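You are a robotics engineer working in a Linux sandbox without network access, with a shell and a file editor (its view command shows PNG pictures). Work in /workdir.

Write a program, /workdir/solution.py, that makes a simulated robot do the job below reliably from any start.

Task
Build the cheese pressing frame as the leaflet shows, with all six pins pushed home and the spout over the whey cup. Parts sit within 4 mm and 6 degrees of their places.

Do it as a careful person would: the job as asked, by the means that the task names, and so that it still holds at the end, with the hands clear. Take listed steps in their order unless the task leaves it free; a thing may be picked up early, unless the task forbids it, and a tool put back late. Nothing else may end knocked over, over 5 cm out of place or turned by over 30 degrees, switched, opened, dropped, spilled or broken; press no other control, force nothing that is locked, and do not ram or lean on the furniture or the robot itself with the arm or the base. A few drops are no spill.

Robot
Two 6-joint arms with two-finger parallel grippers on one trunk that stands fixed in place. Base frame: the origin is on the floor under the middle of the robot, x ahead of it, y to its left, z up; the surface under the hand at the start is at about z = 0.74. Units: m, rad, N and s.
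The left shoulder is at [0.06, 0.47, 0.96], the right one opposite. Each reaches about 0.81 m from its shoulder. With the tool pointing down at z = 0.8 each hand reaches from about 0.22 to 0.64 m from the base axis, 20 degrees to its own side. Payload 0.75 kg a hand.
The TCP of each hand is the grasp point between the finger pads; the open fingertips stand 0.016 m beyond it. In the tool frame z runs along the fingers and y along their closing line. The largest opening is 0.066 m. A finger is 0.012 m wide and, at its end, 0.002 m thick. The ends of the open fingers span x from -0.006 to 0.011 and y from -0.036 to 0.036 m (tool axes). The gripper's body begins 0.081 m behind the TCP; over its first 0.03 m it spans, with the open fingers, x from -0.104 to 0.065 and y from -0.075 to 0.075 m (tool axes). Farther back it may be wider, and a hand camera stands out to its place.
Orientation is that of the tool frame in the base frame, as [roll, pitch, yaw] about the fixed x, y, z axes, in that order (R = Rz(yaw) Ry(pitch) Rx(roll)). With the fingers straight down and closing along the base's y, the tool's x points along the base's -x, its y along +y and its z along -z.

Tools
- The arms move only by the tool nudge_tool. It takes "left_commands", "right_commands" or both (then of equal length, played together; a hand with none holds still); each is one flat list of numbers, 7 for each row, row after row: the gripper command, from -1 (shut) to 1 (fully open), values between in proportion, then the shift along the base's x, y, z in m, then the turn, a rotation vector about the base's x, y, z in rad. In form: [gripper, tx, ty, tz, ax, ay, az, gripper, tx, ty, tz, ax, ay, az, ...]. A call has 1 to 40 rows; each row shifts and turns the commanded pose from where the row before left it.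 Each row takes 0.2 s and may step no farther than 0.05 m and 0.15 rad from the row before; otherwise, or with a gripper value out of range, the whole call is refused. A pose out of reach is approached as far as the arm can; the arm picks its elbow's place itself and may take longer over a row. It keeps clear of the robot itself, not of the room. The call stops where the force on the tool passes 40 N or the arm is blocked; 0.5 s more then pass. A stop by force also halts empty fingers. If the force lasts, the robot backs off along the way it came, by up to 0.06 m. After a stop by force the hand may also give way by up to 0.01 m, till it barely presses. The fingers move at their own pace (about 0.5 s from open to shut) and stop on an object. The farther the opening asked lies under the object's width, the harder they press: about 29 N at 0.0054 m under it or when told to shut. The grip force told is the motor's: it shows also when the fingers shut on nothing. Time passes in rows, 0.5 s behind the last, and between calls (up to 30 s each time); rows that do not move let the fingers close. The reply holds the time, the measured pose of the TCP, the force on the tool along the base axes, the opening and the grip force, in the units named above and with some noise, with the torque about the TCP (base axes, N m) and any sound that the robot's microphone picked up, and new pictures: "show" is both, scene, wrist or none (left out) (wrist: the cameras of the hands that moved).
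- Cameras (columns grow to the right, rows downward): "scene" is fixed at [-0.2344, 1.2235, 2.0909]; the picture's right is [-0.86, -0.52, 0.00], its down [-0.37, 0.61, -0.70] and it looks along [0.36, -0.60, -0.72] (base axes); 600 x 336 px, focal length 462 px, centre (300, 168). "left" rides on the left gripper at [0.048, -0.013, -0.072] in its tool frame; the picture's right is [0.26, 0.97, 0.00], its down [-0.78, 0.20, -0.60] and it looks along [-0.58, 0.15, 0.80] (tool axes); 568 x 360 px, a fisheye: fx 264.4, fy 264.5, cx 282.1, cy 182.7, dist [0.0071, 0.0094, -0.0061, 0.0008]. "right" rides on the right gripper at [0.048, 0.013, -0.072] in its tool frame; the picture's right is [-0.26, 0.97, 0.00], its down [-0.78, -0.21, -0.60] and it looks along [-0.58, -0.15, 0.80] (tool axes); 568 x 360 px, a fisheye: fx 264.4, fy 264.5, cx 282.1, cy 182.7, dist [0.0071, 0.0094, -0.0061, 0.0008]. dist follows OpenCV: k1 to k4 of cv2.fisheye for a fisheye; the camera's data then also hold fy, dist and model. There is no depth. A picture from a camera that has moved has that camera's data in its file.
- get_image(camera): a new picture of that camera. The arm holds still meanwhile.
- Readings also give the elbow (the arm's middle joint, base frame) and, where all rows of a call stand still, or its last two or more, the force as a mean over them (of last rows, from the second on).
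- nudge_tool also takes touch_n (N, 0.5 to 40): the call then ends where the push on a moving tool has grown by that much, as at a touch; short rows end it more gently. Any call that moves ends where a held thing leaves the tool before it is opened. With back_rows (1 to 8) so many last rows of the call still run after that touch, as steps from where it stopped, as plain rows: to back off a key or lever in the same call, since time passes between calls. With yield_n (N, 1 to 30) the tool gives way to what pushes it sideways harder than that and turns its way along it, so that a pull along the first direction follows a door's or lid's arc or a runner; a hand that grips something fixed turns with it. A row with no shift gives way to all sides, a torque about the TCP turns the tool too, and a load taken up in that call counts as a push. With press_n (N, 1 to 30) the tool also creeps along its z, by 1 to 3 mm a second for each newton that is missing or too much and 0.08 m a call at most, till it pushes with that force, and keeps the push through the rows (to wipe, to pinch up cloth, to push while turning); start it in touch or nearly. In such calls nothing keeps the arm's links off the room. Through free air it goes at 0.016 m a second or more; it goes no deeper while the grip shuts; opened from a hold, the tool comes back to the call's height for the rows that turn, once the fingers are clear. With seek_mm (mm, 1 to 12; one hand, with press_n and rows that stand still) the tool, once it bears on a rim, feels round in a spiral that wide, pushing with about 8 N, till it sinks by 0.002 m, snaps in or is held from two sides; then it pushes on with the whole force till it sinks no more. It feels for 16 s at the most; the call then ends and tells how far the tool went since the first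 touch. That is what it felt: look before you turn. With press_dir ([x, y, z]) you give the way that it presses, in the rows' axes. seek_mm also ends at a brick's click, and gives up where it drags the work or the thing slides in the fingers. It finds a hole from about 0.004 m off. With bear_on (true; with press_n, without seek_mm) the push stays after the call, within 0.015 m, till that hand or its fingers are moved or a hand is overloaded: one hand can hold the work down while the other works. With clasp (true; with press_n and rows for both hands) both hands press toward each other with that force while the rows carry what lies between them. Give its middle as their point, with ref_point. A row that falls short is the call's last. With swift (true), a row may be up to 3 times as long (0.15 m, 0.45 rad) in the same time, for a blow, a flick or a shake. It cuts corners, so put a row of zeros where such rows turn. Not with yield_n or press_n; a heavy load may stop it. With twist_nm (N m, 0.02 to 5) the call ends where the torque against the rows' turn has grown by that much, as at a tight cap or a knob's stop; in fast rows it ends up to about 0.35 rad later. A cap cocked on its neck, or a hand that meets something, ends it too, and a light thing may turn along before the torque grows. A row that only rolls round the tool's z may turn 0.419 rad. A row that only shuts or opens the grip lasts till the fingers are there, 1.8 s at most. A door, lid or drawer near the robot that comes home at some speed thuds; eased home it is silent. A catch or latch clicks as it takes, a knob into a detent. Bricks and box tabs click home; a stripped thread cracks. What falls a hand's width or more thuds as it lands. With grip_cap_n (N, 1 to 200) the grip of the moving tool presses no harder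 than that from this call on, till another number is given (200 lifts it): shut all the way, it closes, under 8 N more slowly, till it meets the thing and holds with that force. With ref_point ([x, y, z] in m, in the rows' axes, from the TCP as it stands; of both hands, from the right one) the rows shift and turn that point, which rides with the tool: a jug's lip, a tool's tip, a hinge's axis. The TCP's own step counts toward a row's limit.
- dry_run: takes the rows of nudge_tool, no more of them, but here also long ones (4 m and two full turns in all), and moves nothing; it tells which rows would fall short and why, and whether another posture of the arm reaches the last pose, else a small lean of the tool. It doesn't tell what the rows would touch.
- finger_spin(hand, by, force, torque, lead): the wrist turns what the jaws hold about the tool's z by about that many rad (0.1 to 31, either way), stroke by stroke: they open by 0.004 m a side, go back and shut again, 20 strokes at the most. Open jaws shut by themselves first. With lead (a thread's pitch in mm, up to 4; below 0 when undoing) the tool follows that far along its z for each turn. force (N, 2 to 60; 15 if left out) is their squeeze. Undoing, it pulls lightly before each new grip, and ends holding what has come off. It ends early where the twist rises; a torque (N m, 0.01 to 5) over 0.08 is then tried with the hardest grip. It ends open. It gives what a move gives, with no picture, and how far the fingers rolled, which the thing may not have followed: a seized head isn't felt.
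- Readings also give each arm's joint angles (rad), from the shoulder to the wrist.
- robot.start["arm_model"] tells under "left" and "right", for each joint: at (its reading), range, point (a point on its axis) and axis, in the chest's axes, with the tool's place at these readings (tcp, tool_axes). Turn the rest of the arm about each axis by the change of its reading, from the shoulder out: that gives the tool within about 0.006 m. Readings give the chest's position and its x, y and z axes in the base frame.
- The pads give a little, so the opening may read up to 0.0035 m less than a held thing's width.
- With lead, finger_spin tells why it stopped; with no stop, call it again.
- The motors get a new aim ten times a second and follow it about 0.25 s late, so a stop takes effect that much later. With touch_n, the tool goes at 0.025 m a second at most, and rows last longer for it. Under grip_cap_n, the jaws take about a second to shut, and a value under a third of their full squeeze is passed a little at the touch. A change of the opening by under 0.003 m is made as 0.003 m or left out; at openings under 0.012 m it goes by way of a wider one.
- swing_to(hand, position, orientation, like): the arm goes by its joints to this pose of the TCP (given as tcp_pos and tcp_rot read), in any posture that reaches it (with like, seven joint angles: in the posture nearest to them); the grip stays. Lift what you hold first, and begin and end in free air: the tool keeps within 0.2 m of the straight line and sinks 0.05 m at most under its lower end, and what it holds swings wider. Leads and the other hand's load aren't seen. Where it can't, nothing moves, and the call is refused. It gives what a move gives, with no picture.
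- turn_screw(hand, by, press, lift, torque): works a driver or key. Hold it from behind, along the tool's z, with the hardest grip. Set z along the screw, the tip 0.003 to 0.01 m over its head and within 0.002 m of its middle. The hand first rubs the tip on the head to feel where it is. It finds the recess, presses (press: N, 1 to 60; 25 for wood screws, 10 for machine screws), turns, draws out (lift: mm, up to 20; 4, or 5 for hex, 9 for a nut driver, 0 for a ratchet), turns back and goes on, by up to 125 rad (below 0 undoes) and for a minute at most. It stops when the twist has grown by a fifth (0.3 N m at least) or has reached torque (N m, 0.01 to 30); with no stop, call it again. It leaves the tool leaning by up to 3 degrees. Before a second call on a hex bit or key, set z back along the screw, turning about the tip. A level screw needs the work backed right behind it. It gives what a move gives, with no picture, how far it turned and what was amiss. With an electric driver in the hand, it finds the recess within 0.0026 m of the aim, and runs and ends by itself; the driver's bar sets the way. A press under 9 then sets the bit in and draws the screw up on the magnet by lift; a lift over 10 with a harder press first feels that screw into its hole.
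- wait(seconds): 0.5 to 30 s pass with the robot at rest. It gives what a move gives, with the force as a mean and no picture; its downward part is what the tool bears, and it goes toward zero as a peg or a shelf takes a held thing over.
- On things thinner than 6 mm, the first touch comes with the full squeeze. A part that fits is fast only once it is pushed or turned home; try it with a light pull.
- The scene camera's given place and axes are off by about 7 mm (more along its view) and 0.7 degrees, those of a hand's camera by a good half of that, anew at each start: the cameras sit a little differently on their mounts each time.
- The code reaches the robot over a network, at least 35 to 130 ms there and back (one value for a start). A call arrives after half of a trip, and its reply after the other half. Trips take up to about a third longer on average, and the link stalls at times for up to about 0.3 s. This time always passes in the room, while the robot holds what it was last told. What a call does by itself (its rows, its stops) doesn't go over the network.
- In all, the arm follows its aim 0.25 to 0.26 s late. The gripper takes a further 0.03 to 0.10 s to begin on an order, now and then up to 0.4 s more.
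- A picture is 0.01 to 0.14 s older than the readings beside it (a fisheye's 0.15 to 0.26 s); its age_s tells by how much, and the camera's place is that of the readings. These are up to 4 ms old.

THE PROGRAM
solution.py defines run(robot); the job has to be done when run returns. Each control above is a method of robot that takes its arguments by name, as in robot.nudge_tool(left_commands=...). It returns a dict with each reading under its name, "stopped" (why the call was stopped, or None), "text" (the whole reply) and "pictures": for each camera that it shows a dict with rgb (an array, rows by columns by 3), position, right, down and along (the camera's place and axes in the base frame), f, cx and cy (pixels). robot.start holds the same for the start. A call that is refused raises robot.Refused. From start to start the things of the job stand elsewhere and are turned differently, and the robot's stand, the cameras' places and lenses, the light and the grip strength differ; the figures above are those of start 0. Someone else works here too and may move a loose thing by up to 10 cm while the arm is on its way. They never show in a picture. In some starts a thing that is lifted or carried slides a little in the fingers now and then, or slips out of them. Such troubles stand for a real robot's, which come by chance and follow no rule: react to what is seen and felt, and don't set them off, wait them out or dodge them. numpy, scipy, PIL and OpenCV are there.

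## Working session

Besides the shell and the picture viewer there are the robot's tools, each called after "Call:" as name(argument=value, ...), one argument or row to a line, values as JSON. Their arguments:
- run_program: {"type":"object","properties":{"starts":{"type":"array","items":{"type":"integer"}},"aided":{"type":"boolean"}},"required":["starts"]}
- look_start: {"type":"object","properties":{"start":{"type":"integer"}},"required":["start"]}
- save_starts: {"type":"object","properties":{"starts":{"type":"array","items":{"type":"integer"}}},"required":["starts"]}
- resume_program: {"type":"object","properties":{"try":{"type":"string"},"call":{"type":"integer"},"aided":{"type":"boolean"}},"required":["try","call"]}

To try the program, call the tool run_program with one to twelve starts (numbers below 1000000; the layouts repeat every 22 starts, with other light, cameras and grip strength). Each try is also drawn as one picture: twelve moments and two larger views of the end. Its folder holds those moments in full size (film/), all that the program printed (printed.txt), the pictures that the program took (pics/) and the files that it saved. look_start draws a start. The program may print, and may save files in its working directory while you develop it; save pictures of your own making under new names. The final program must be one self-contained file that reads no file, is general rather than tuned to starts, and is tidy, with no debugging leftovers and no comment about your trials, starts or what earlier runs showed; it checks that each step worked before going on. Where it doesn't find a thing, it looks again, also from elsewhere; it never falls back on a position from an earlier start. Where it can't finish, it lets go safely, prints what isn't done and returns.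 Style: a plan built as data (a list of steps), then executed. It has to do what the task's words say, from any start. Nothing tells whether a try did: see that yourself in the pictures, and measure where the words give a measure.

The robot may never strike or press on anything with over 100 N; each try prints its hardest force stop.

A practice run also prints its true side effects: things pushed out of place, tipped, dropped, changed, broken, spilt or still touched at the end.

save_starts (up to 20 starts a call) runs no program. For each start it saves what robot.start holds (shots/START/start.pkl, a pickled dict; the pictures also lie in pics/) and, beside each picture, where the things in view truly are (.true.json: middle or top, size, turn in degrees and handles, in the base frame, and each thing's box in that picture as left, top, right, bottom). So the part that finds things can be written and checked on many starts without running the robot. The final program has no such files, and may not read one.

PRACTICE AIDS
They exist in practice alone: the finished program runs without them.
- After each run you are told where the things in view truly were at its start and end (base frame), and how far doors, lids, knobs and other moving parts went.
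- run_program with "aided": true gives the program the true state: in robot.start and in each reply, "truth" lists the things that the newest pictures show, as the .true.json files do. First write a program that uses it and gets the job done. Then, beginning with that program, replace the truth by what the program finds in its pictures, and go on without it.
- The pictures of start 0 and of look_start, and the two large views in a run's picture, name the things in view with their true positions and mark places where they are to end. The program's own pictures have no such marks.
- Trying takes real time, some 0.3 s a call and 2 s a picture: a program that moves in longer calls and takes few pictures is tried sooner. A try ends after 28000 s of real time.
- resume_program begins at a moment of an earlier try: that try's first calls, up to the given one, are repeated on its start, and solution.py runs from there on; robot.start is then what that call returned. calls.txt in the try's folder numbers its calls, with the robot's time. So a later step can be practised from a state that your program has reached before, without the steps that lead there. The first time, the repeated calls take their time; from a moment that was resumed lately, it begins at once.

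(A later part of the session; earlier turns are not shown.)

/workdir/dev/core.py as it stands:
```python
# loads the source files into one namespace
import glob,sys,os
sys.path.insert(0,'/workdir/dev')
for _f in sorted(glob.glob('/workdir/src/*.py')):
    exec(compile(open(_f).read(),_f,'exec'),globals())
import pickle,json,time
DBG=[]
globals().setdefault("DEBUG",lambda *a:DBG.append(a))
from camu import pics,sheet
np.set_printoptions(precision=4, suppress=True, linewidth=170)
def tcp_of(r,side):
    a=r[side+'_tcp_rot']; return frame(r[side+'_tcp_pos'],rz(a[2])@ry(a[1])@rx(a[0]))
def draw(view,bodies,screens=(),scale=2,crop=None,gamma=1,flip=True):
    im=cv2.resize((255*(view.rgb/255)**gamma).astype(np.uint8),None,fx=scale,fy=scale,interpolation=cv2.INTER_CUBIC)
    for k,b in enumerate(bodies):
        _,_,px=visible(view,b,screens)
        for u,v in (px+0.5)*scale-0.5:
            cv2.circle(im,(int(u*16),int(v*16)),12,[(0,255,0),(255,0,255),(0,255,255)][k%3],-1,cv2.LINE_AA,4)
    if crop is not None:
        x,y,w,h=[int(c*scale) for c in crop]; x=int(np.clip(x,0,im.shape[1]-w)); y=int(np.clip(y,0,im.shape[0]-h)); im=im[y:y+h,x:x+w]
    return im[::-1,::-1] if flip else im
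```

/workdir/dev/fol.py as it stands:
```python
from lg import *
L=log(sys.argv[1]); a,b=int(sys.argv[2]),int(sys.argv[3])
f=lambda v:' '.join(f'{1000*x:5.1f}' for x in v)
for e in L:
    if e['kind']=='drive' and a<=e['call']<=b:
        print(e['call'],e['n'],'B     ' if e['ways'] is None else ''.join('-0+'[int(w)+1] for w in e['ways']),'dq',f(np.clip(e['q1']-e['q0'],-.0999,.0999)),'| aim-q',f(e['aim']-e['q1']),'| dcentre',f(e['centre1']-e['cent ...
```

View /workdir/runs/027_start33/film.png

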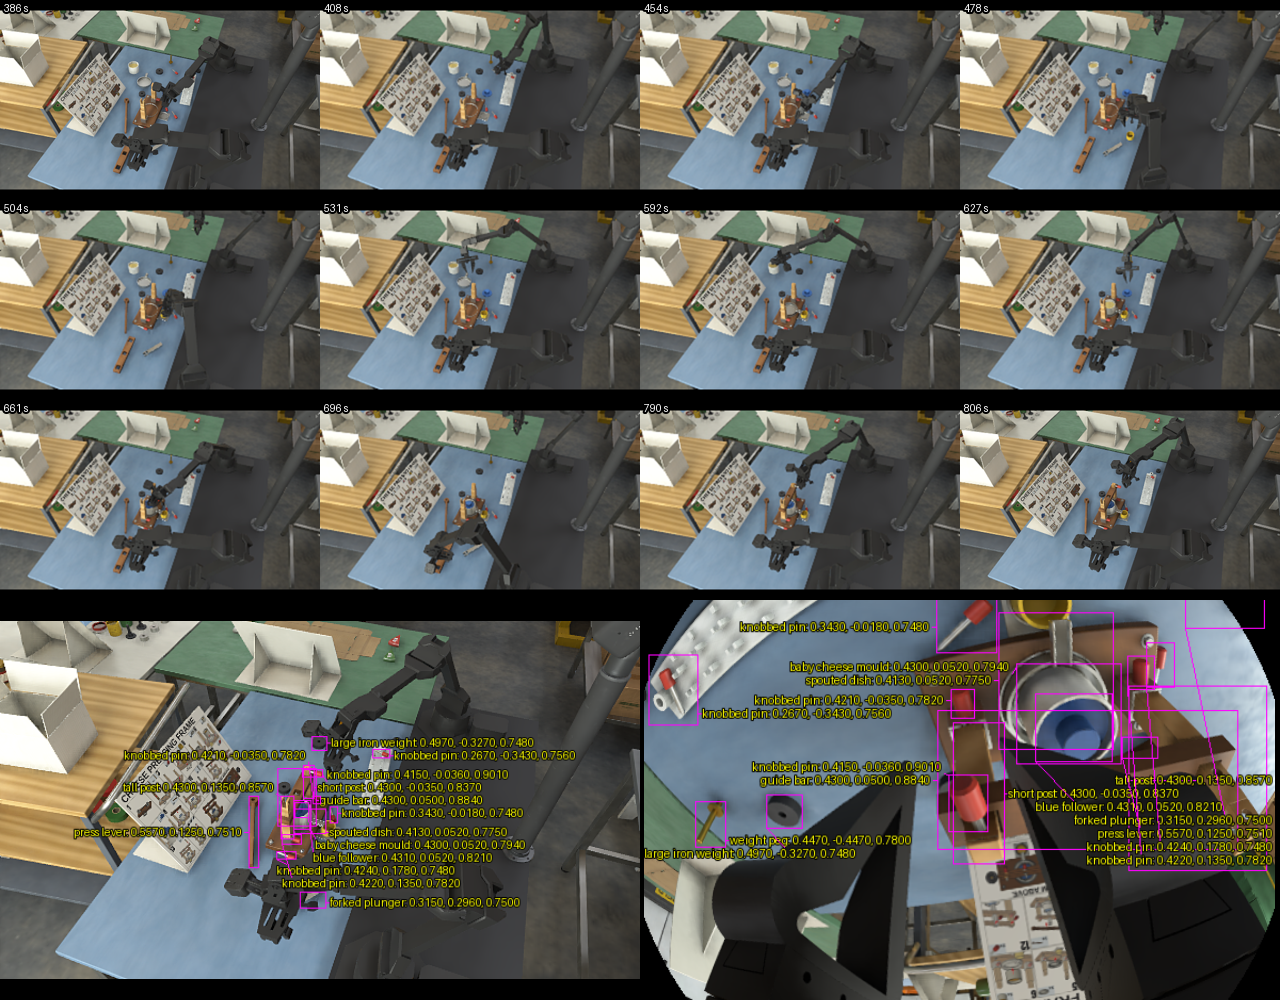

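```bash
cd /workdir && python dev/fol.py 027 242 249; python dev/fol.py 027 296 303;  python dev/fol.py 027 389 403; python dev/lg.py 027 282 307 399 404 s=1.7
```

```text
242 17 ++--+- dq  49.6  99.9 -99.9 -99.9  88.7 -99.9 | aim-q  10.2  -0.3  19.3 -25.5 -59.7  23.3 | dcentre -11.5 -19.2  33.8   7.3 -38.5 -12.8
244 4 -+++-- dq -11.5   1.8  42.0   0.7 -69.4 -10.8 | aim-q   0.7  -0.3  23.4 -16.7 -57.3  21.9 | dcentre  -4.3  -0.0 -11.0   4.2   8.4  -1.4
246 2 -+---+ dq  -5.1   8.6 -17.1   3.7  -0.8   1.2 | aim-q   4.5   1.3  17.2 -25.3 -60.5  31.4 | dcentre   3.8   1.7   9.0  -4.2  -3.1   5.4
247 3 +0+--+ dq   1.7  -0.0  37.1  -1.8 -38.1  17.2 | aim-q  12.3  -4.1  25.3 -31.6 -59.2  35.9 | dcentre   2.6   0.0  -7.2  -6.4   1.3   4.5
248 2 ++-0+0 dq   2.1   8.3 -16.9  -0.0   8.0  -0.3 | aim-q  12.2   5.7  11.0 -29.1 -54.2  34.2 | dcentre  -0.1   4.4   0.9   0.0  -1.1   0.0
249 4 B      dq   1.9   6.5  14.7  -7.3 -34.1  18.9 | aim-q  10.2  16.4  29.4 -32.3 -69.0  31.2 | dcentre   0.0   0.0   0.0   0.0   0.0   0.0
296 25 ++++++ dq  99.9  61.2 -99.9  33.4  99.9  99.9 | aim-q   3.4 -16.3  22.2 -20.2 -28.1  20.1 | dcentre  -1.6   1.1  -1.3   3.5  -1.3  -7.3
298 4 -++--- dq -10.7  17.4   0.0   1.0 -18.2 -13.3 | aim-q   1.5 -19.9  30.2 -26.1 -35.4  27.1 | dcentre   3.2  -3.6   7.9  -1.6  -1.3  11.0
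300 3 ++-+++ dq   2.7   4.6  -6.6   2.0  -1.4  18.4 | aim-q   5.6 -11.5  12.9 -16.9 -23.2  23.1 | dcentre  -1.0   8.5  -1.7   4.8   6.3  -8.0
301 2 +0+0-+ dq   0.8   1.4  45.8  -1.4 -26.0  19.9 | aim-q   6.4 -26.1  11.9 -20.7 -23.5  21.4 | dcentre   0.7   0.0 -16.7   0.0   5.6  -1.7
302 2 ++-0+- dq   4.0  10.4 -32.8  -0.1  16.3  -3.7 | aim-q   5.0 -10.8   0.8 -17.8 -22.9  17.7 | dcentre  -1.4   0.7   4.5   0.0  -5.3   0.3
303 3 B      dq  -2.4  16.0  -4.2  -0.4 -11.4   0.0 | aim-q   0.5  -9.3   4.0 -19.6 -29.1  20.4 | dcentre   0.0   0.0   0.0   0.0   0.0   0.0
389 4 -+--+- dq  -3.3  28.9 -33.4 -26.6  19.9  -2.9 | aim-q  -7.0   9.4 -29.0   5.6  12.0 -12.6 | dcentre  -2.2   1.2  -2.9   1.9   0.9   0.8
391 3 -+-++- dq  -8.2  14.4 -25.8   0.1  10.4 -10.2 | aim-q  -9.0   7.7 -27.0  10.4  10.8  -9.3 | dcentre  -2.0  -1.6   2.0   0.4  -1.2   3.3
392 2 -+-++- dq -11.4   3.2  -6.8   0.5   1.9 -10.5 | aim-q  -6.5   9.9 -30.4  11.4  12.1  -8.9 | dcentre   2.5   2.2  -3.4   1.0   1.2   0.4
393 1 -+-++- dq  -1.8   9.0 -11.9   1.6   0.2   0.0 | aim-q  -7.1  10.0 -34.0  10.6  17.6 -12.7 | dcentre  -0.6   0.2  -3.6  -0.8   5.5  -3.8
394 3 B      dq -12.2  17.5 -38.4   6.8  16.8 -15.8 | aim-q -13.7  11.8 -33.0   7.5  15.0 -19.7 | dcentre   0.0   0.0   0.0   0.0   0.0   0.0
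395 3 B      dq -17.5  26.3 -40.9   9.0  19.8 -28.1 | aim-q -16.9  11.9 -39.2   2.5  11.7 -16.8 | dcentre   0.0   0.0   0.0   0.0   0.0   0.0
396 1 B      dq  -5.0   0.1  -2.8   3.5   7.2  -3.6 | aim-q   0.5  -5.1 -23.5   4.9   7.4  -7.1 | dcentre   0.0   0.0   0.0   0.0   0.0   0.0
398 12 +--++- dq  19.2 -47.9 -99.9   8.5  99.9  -7.3 | aim-q  -1.7 -24.8 -26.4   6.2  12.2 -13.8 | dcentre   0.2  -5.1   7.8  -4.5  -5.4  -1.1
400 11 +-+--+ dq  32.6 -19.2  99.9 -17.5 -99.9  63.4 | aim-q  -3.5 -19.6 -13.1   9.6   6.4  -9.2 | dcentre  -1.8   4.5  -2.4   7.9   0.2   0.5
401 4 -0+0-- dq -15.3  -0.1   7.0   1.6 -30.9 -10.1 | aim-q  -6.3   2.7 -13.7   8.6   6.0 -12.0 | dcentre   2.4   0.0  -0.5  -1.0  -0.3   1.2
402 9 B      dq -21.6  71.4 -99.9  27.7  58.9 -65.8 | aim-q -41.4  18.2 -40.2  -6.8   2.6 -16.7 | dcentre   0.0   0.0   0.0   0.0   0.0   0.0
403 8 +-+-++ dq  44.1 -90.4  58.9 -10.8  52.1  67.7 | aim-q  -1.3 -23.9  -7.3   3.1  13.4  -4.4 | dcentre  -0.2  -4.3   6.4  -5.6   1.3   3.6
```

View /workdir/v/a.png

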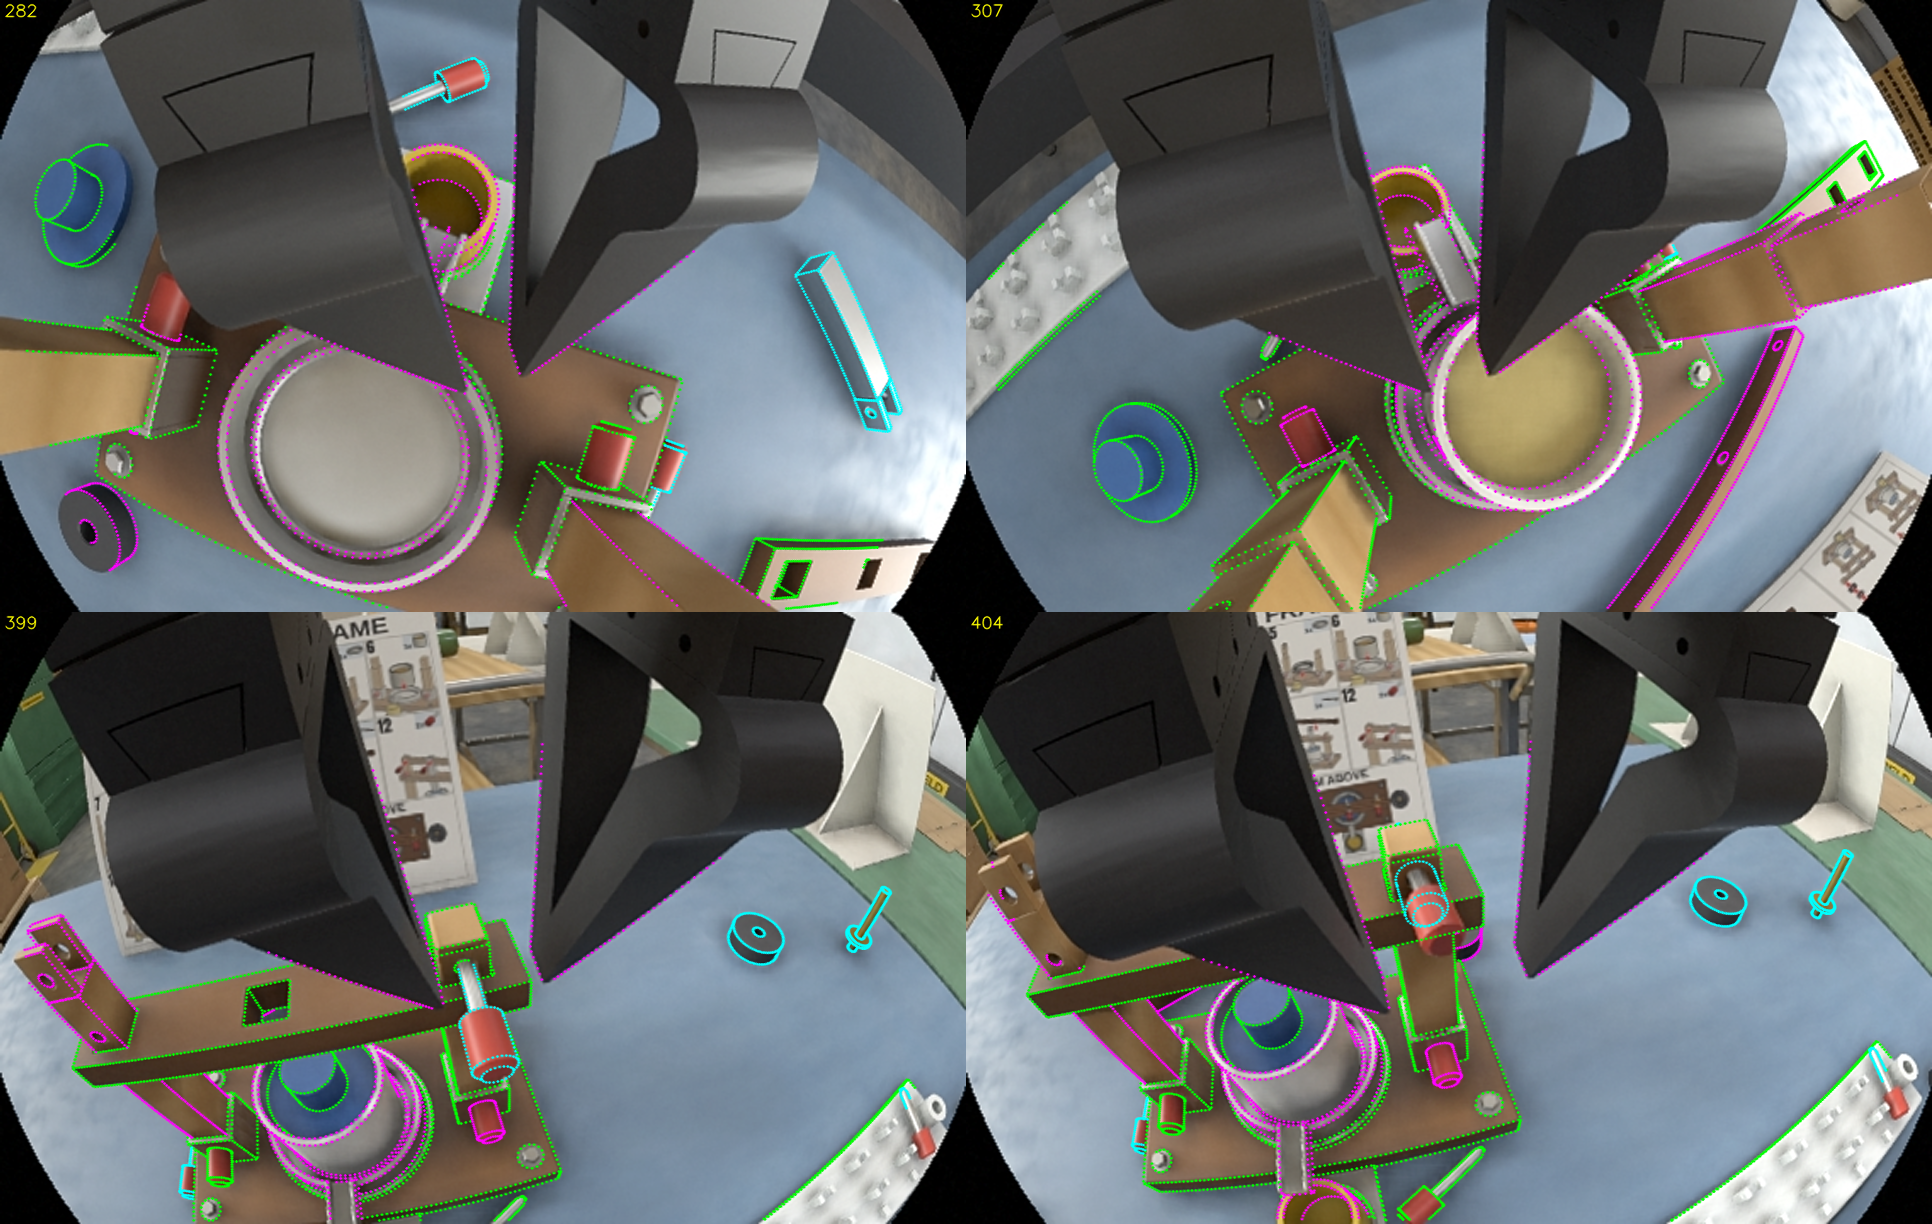

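```bash
cd /workdir && wc -l src/*.py && ls dev
```

```text
   128 src/a_geom.py
   151 src/b_shape.py
    40 src/c_hand.py
   234 src/d_view.py
   153 src/e_parts.py
    62 src/f_arm.py
   255 src/g_belief.py
   303 src/h_finder.py
   101 src/i_grips.py
   161 src/j_scene.py
   225 src/k_planner.py
   138 src/l_motion.py
    70 src/m_plan.py
   354 src/n_workshop.py
  2375 total
ana1.py
ba.py
band.py
base0.py
base1.py
bel22.pkl
bel23.pkl
bel24.pkl
bel25.pkl
bel26.pkl
bel27.pkl
bel28.pkl
bel29.pkl
bel30.pkl
bel31.pkl
bel32.pkl
bel33.pkl
bel34.pkl
bel35.pkl
bel36.pkl
bel37.pkl
bel38.pkl
bel39.pkl
bel40.pkl
bel41.pkl
build.py
camu.py
core.py
diag.py
fing.py
fing0.py
fing1.py
fit1.pkl
fit1.py
fit2.pkl
fit2.py
fit3.pkl
fit3.py
fol.py
kin0.py
lg.py
models.py
near.py
offl.py
par.sh
plan0.py
stiff.py
surv.py
survey.py
survey_solution.py
t.py
tail.py
tr.sh
x1.py
x2.py
x3.py
```

```bash
cd /workdir && cat src/l_motion.py src/m_plan.py
```

```text
# ---------------------------------------------------------------- moving a hand

class Setback(Exception):
    """Something has not gone as planned. The belief tells where things stand, and the step is planned anew."""


class Hand:
    """Moves one arm to true poses. A joint stands still while its aim is within a band round it, which the rows make up for."""

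    PLAY = np.array([2.6, 3.5, 6.8, 2.2, 3.0, 2.0]) * 1e-3
    PLAY_BY_REACH = np.array([0, 21, 3, 0, 0, 0]) * 1e-3
    SAG_BY_REACH = np.array([0, 37, 28, 46, 16, 0]) * 1e-3
    RUN_UP = np.array([5, 14, 12]) * 1e-3

    def __init__(self, robot, belief, side):
        self.robot, self.belief, self.side, self.limb = robot, belief, side, belief.limbs[side]
        self.bias, self.opening, self.parked = np.zeros(6), MAX_GAP, False
        self.aim = self.band(self.limb.joints)[0]

    def band(self, joints):
        """The middle and the half width of the aims at which the joints stay where they are."""
        reach = self.limb.chain.jacobian(joints)[2]
        return joints + self.bias + self.SAG_BY_REACH * reach, self.PLAY + self.PLAY_BY_REACH * np.abs(reach)

    def call(self, rows, **options):
        """Sends rows of steps, and takes in the readings."""
        order = 2 * self.opening / MAX_GAP - 1
        commands = [float(value) for row in rows for value in (order, *row)]
        reply = self.robot.nudge_tool(**{self.side + "_commands": commands}, **options)
        self.belief.read(reply)
        self.parked = False
        if reply["stopped"]:
            self.aim, self.bias = self.limb.joints.copy(), np.zeros(6)
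        return reply

    def drive(self, rows, ways=None):
        """Runs rows to their end. Told which way each joint was driven through free air, it finds the bands anew."""
        rows = rows + [np.zeros(6)]
        for first in range(0, len(rows), 40):
            stopped = self.call(rows[first:first + 40])["stopped"]
            if stopped:
                raise Setback(f"the {self.side} arm was stopped: {stopped}")
        if ways is not None:
            middle, play = self.band(self.limb.joints)
            slack = self.aim - middle
            self.bias = self.bias + slack - np.where(ways == 0, np.clip(slack, -play, play), ways * play)

    def rows_to(self, aim):
        step = step_to(self.limb.chain.pose(self.aim), self.limb.chain.pose(aim))
        count = int(max(np.linalg.norm(step[:3]) / 0.048, np.linalg.norm(step[3:]) / 0.145)) + 1
        self.aim = aim
        return [step / count] * count

    def follow(self, path):
        """Runs through rows of joint readings."""
        at, rows, ways = self.limb.joints, [], np.zeros(6)
        for joints in path:
            change = np.where(np.abs(joints - at) > 0.4e-3, joints - at, 0)
            at, ways = at + change, np.where(change == 0, ways, np.sign(change))
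            middle, play = self.band(at)
            rows += self.rows_to(middle + ways * play)
        self.drive(rows, ways)

    def relax(self):
        """Stops pushing."""
        self.drive(self.rows_to(self.band(self.limb.joints)[0]))

    def travel(self, goal):
        """Goes to true joint angles by a free route."""
        limb = self.limb
        corners = Scene(self.belief, self.side).route(goal, limb.gap)
        if corners is None:
            raise Setback(f"the {self.side} arm has no free route")
        path = []
        for start, end in zip(corners, corners[1:]):
            span = np.linalg.norm((end - start) * (0.55, 0.55, 0.45, 0.2, 0.25, 0.2))
            shares = np.linspace(0, 1, int(span / 0.026) + 3)[1:, None]
            shares = 0.5 * shares + 0.25 * (1 - np.cos(np.pi * shares))
            path += [*(start + shares * (end - start)), end]
        self.follow(np.array(path) - limb.offsets)

    def travel_to(self, tool):
        self.travel(self.limb.chain.solve(tool)[0])

    def glide(self, goal, stride=6 * MM):
        """Goes straight to a true pose."""
        limb, start = self.limb, self.limb.tool()
        step = step_to(start, goal)
        count = int(max(np.linalg.norm(step[:3]), 0.2 * np.linalg.norm(step[3:])) / stride) + 1
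        path = limb.chain.solve(np.array([nudged(start, step * share) for share in np.arange(count + 1) / count]))
        path = limb.joints + path[1:] - path[0]
        if not np.isfinite(limb.chain.strain(path, 0.025)).all():
            raise Setback(f"the {self.side} arm cannot reach")
        self.follow([limb.joints + np.clip(path[0] - limb.joints, -0.5e-3, 0.5e-3), *path])

    def run_up(self, goal, natural):
        """A shift much like the natural one, from which each large joint has some way to go to the goal, and one way only."""
        chain = self.limb.chain
        start, end = chain.solve(np.array([shifted(goal, natural), goal]))
        start[:3] = end[:3] + np.copysign(np.maximum(np.abs(start - end)[:3], self.RUN_UP), (start - end)[:3])
        return np.subtract(*chain.links(np.array([start, end]))[2])

    def steer(self, goal, point, way, bearing=False):
        """Brings a point of the hand to where it is at a goal pose, finely across the way. A plain shift does this best."""
        limb, tool = self.limb, self.limb.tool()
        tolerance = spread(np.array([0.3, 0.3, 0.9]) * MM, 2 * DEG, np.column_stack([*across(way), way]))
        scale = np.linalg.cholesky(np.linalg.inv(tolerance)).T @ leverage(tool[:3, 3], point)
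        miss, effects = scale @ step_to(tool, goal), scale @ limb.chain.jacobian(limb.joints + limb.offsets)
        middle, play = self.band(limb.joints)
        rates, slack = np.linalg.inv(limb.chain.jacobian(self.aim))[:, :3], self.aim - middle
        shift = point - carry(tool @ inverse(goal), point)
        for wide in np.array([5, 2, 0.7, 0.25]) * MM:
            shifts = np.vstack([shift, self.belief.rng.normal(shift, wide, (400, 3))])
            slacks = slack + shifts @ rates.T
            kept = np.clip(slacks, -play, play)
            doubts = 0.12 * np.abs(kept - np.clip(slack, -play, play)) * np.linalg.norm(effects, axis=0)
            best = np.argmin(((miss - (slacks - kept) @ effects.T) ** 2 + doubts ** 2).sum(1))
            shift, change = shifts[best], (slacks - kept)[best]
        self.aim = limb.chain.near(shifted(limb.chain.pose(self.aim), shift), self.aim)
        count = int(np.linalg.norm(shift) / (4.5 * MM)) + 1
        self.drive([np.append(shift / count, np.zeros(3))] * count, None if bearing else np.sign(change) * (np.abs(change) > 0.7e-3))

    def seek(self, direction, force):
        """Feels round for an opening, and pushes into it."""
        reply = self.call([np.zeros(6)] * 3, press_n=force, seek_mm=4, press_dir=[float(value) for value in direction])
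        if not reply["stopped"]:
            self.aim = self.limb.chain.near(shifted(self.limb.chain.pose(self.band(self.limb.joints)[0]), direction * force * MM), self.aim)

    def jaws(self, opening, **options):
        self.opening = opening
        self.call([np.zeros(6)] * 3, **options)

    def park(self):
        if not self.parked:
            self.travel_to(frame([0.28, -0.5 * self.limb.chain.sign, 1.02], DOWN))
            self.parked = True


# ---------------------------------------------------------------- the leaflet's steps

@dataclass
class Mouth:
    """An opening of a mate and the point of the part that goes into it, each in its own frame, and how deep (all in mm)."""
    mate: str
    at: tuple
    tip: tuple
    depth: float


@dataclass
class Step:
    """Fits a kind of part, from then on known by its name, into one or two mouths (the outer one first)."""
    name: str
    kind: str
    mouths: tuple
    way: tuple = (0, 0, 1)


def seat_step(kind, *mouths):
    return Step(kind, kind, mouths)


def pin_step(name, mate, hole):
    return Step(name, "pin", (Mouth(mate, hole, (40, 0, 0), 40),), (-1, 0, 0))


FOOT = (0, 0, 0)
PLAN = [
    seat_step("short post", Mouth("base", (0, -85, 56), FOOT, 36)),
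    seat_step("tall post", Mouth("base", (0, 85, 56), FOOT, 36)),
    pin_step("right socket pin", "base", (-16.5, -85, 42)),
    pin_step("left socket pin", "base", (-16.5, 85, 42)),
    seat_step("cup", Mouth("base", (-96.7, 0, 9), FOOT, 6)),
    seat_step("dish", Mouth("base", (0, 0, 26), FOOT, 6)),
    seat_step("mould", Mouth("dish", (0, 0, 8.2), FOOT, 4.2)),
    seat_step("follower", Mouth("mould", (0, 0, 59.9), FOOT, 18)),
    seat_step("guide bar", Mouth("tall post", (0, 0, 194.6), (0, 85, 0.2), 79.8), Mouth("short post", (0, 0, 154.8), (0, -85, 0.2), 40)),
    pin_step("right bar pin", "short post", (-10.6, 0, 142.2)),
    pin_step("left bar pin", "tall post", (-10.6, 0, 142.2)),
    seat_step("plunger", Mouth("guide bar", (0, 0, 17.6), FOOT, 56.3)),
    seat_step("lever", Mouth("plunger", (0, 0, 118.8), FOOT, 25.6), Mouth("tall post", (0, 0, 194.6), (0, 85, 0), 24.8)),
    pin_step("pivot pin", "tall post", (-10.6, 0, 180.6)),
    pin_step("plunger pin", "plunger", (-9.7, 0, 104)),
    seat_step("peg", Mouth("lever", (0, -150.2, 20.6), FOOT, 15.2)),
    seat_step("large weight", Mouth("peg", (0, 0, 80.5), FOOT, 61.5)),
    seat_step("middling weight", Mouth("peg", (0, 0, 80.5), FOOT, 45.5)),
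    seat_step("small weight", Mouth("peg", (0, 0, 80.5), FOOT, 29.5)),
]


def seat_of(step, poses, mates=(), height=0.0, anchor=None):
    """The berth of a step's part, given the poses of the parts before it by name.

    With a height it is that far out of its seat, and with an anchor exactly in line with that mouth.
    """
    rotation = poses[step.mouths[0].mate if len(step.mouths) == 1 else "base"][:3, :3]
    way, ends = np.array(step.way, float), []
    for mouth in step.mouths:
        inside = mouth.depth * MM - height
        ends.append(carry(poses[mouth.mate], np.array(mouth.at) * MM - way * max(inside, 0)) + rotation @ way * max(-inside, 0))
    ends, tips = np.array(ends), np.array([mouth.tip for mouth in step.mouths]) * MM
    if len(ends) > 1:
        rotation = turn(np.cross(unit(rotation @ (tips[1] - tips[0])), unit(ends[1] - ends[0]))) @ rotation
    origins = ends - tips @ rotation.T
    origin = origins[step.mouths.index(anchor)] if anchor else origins.mean(0)
    return Berth(frame(origin, rotation), rotation @ way, step.mouths[0].depth * MM, mates)
```

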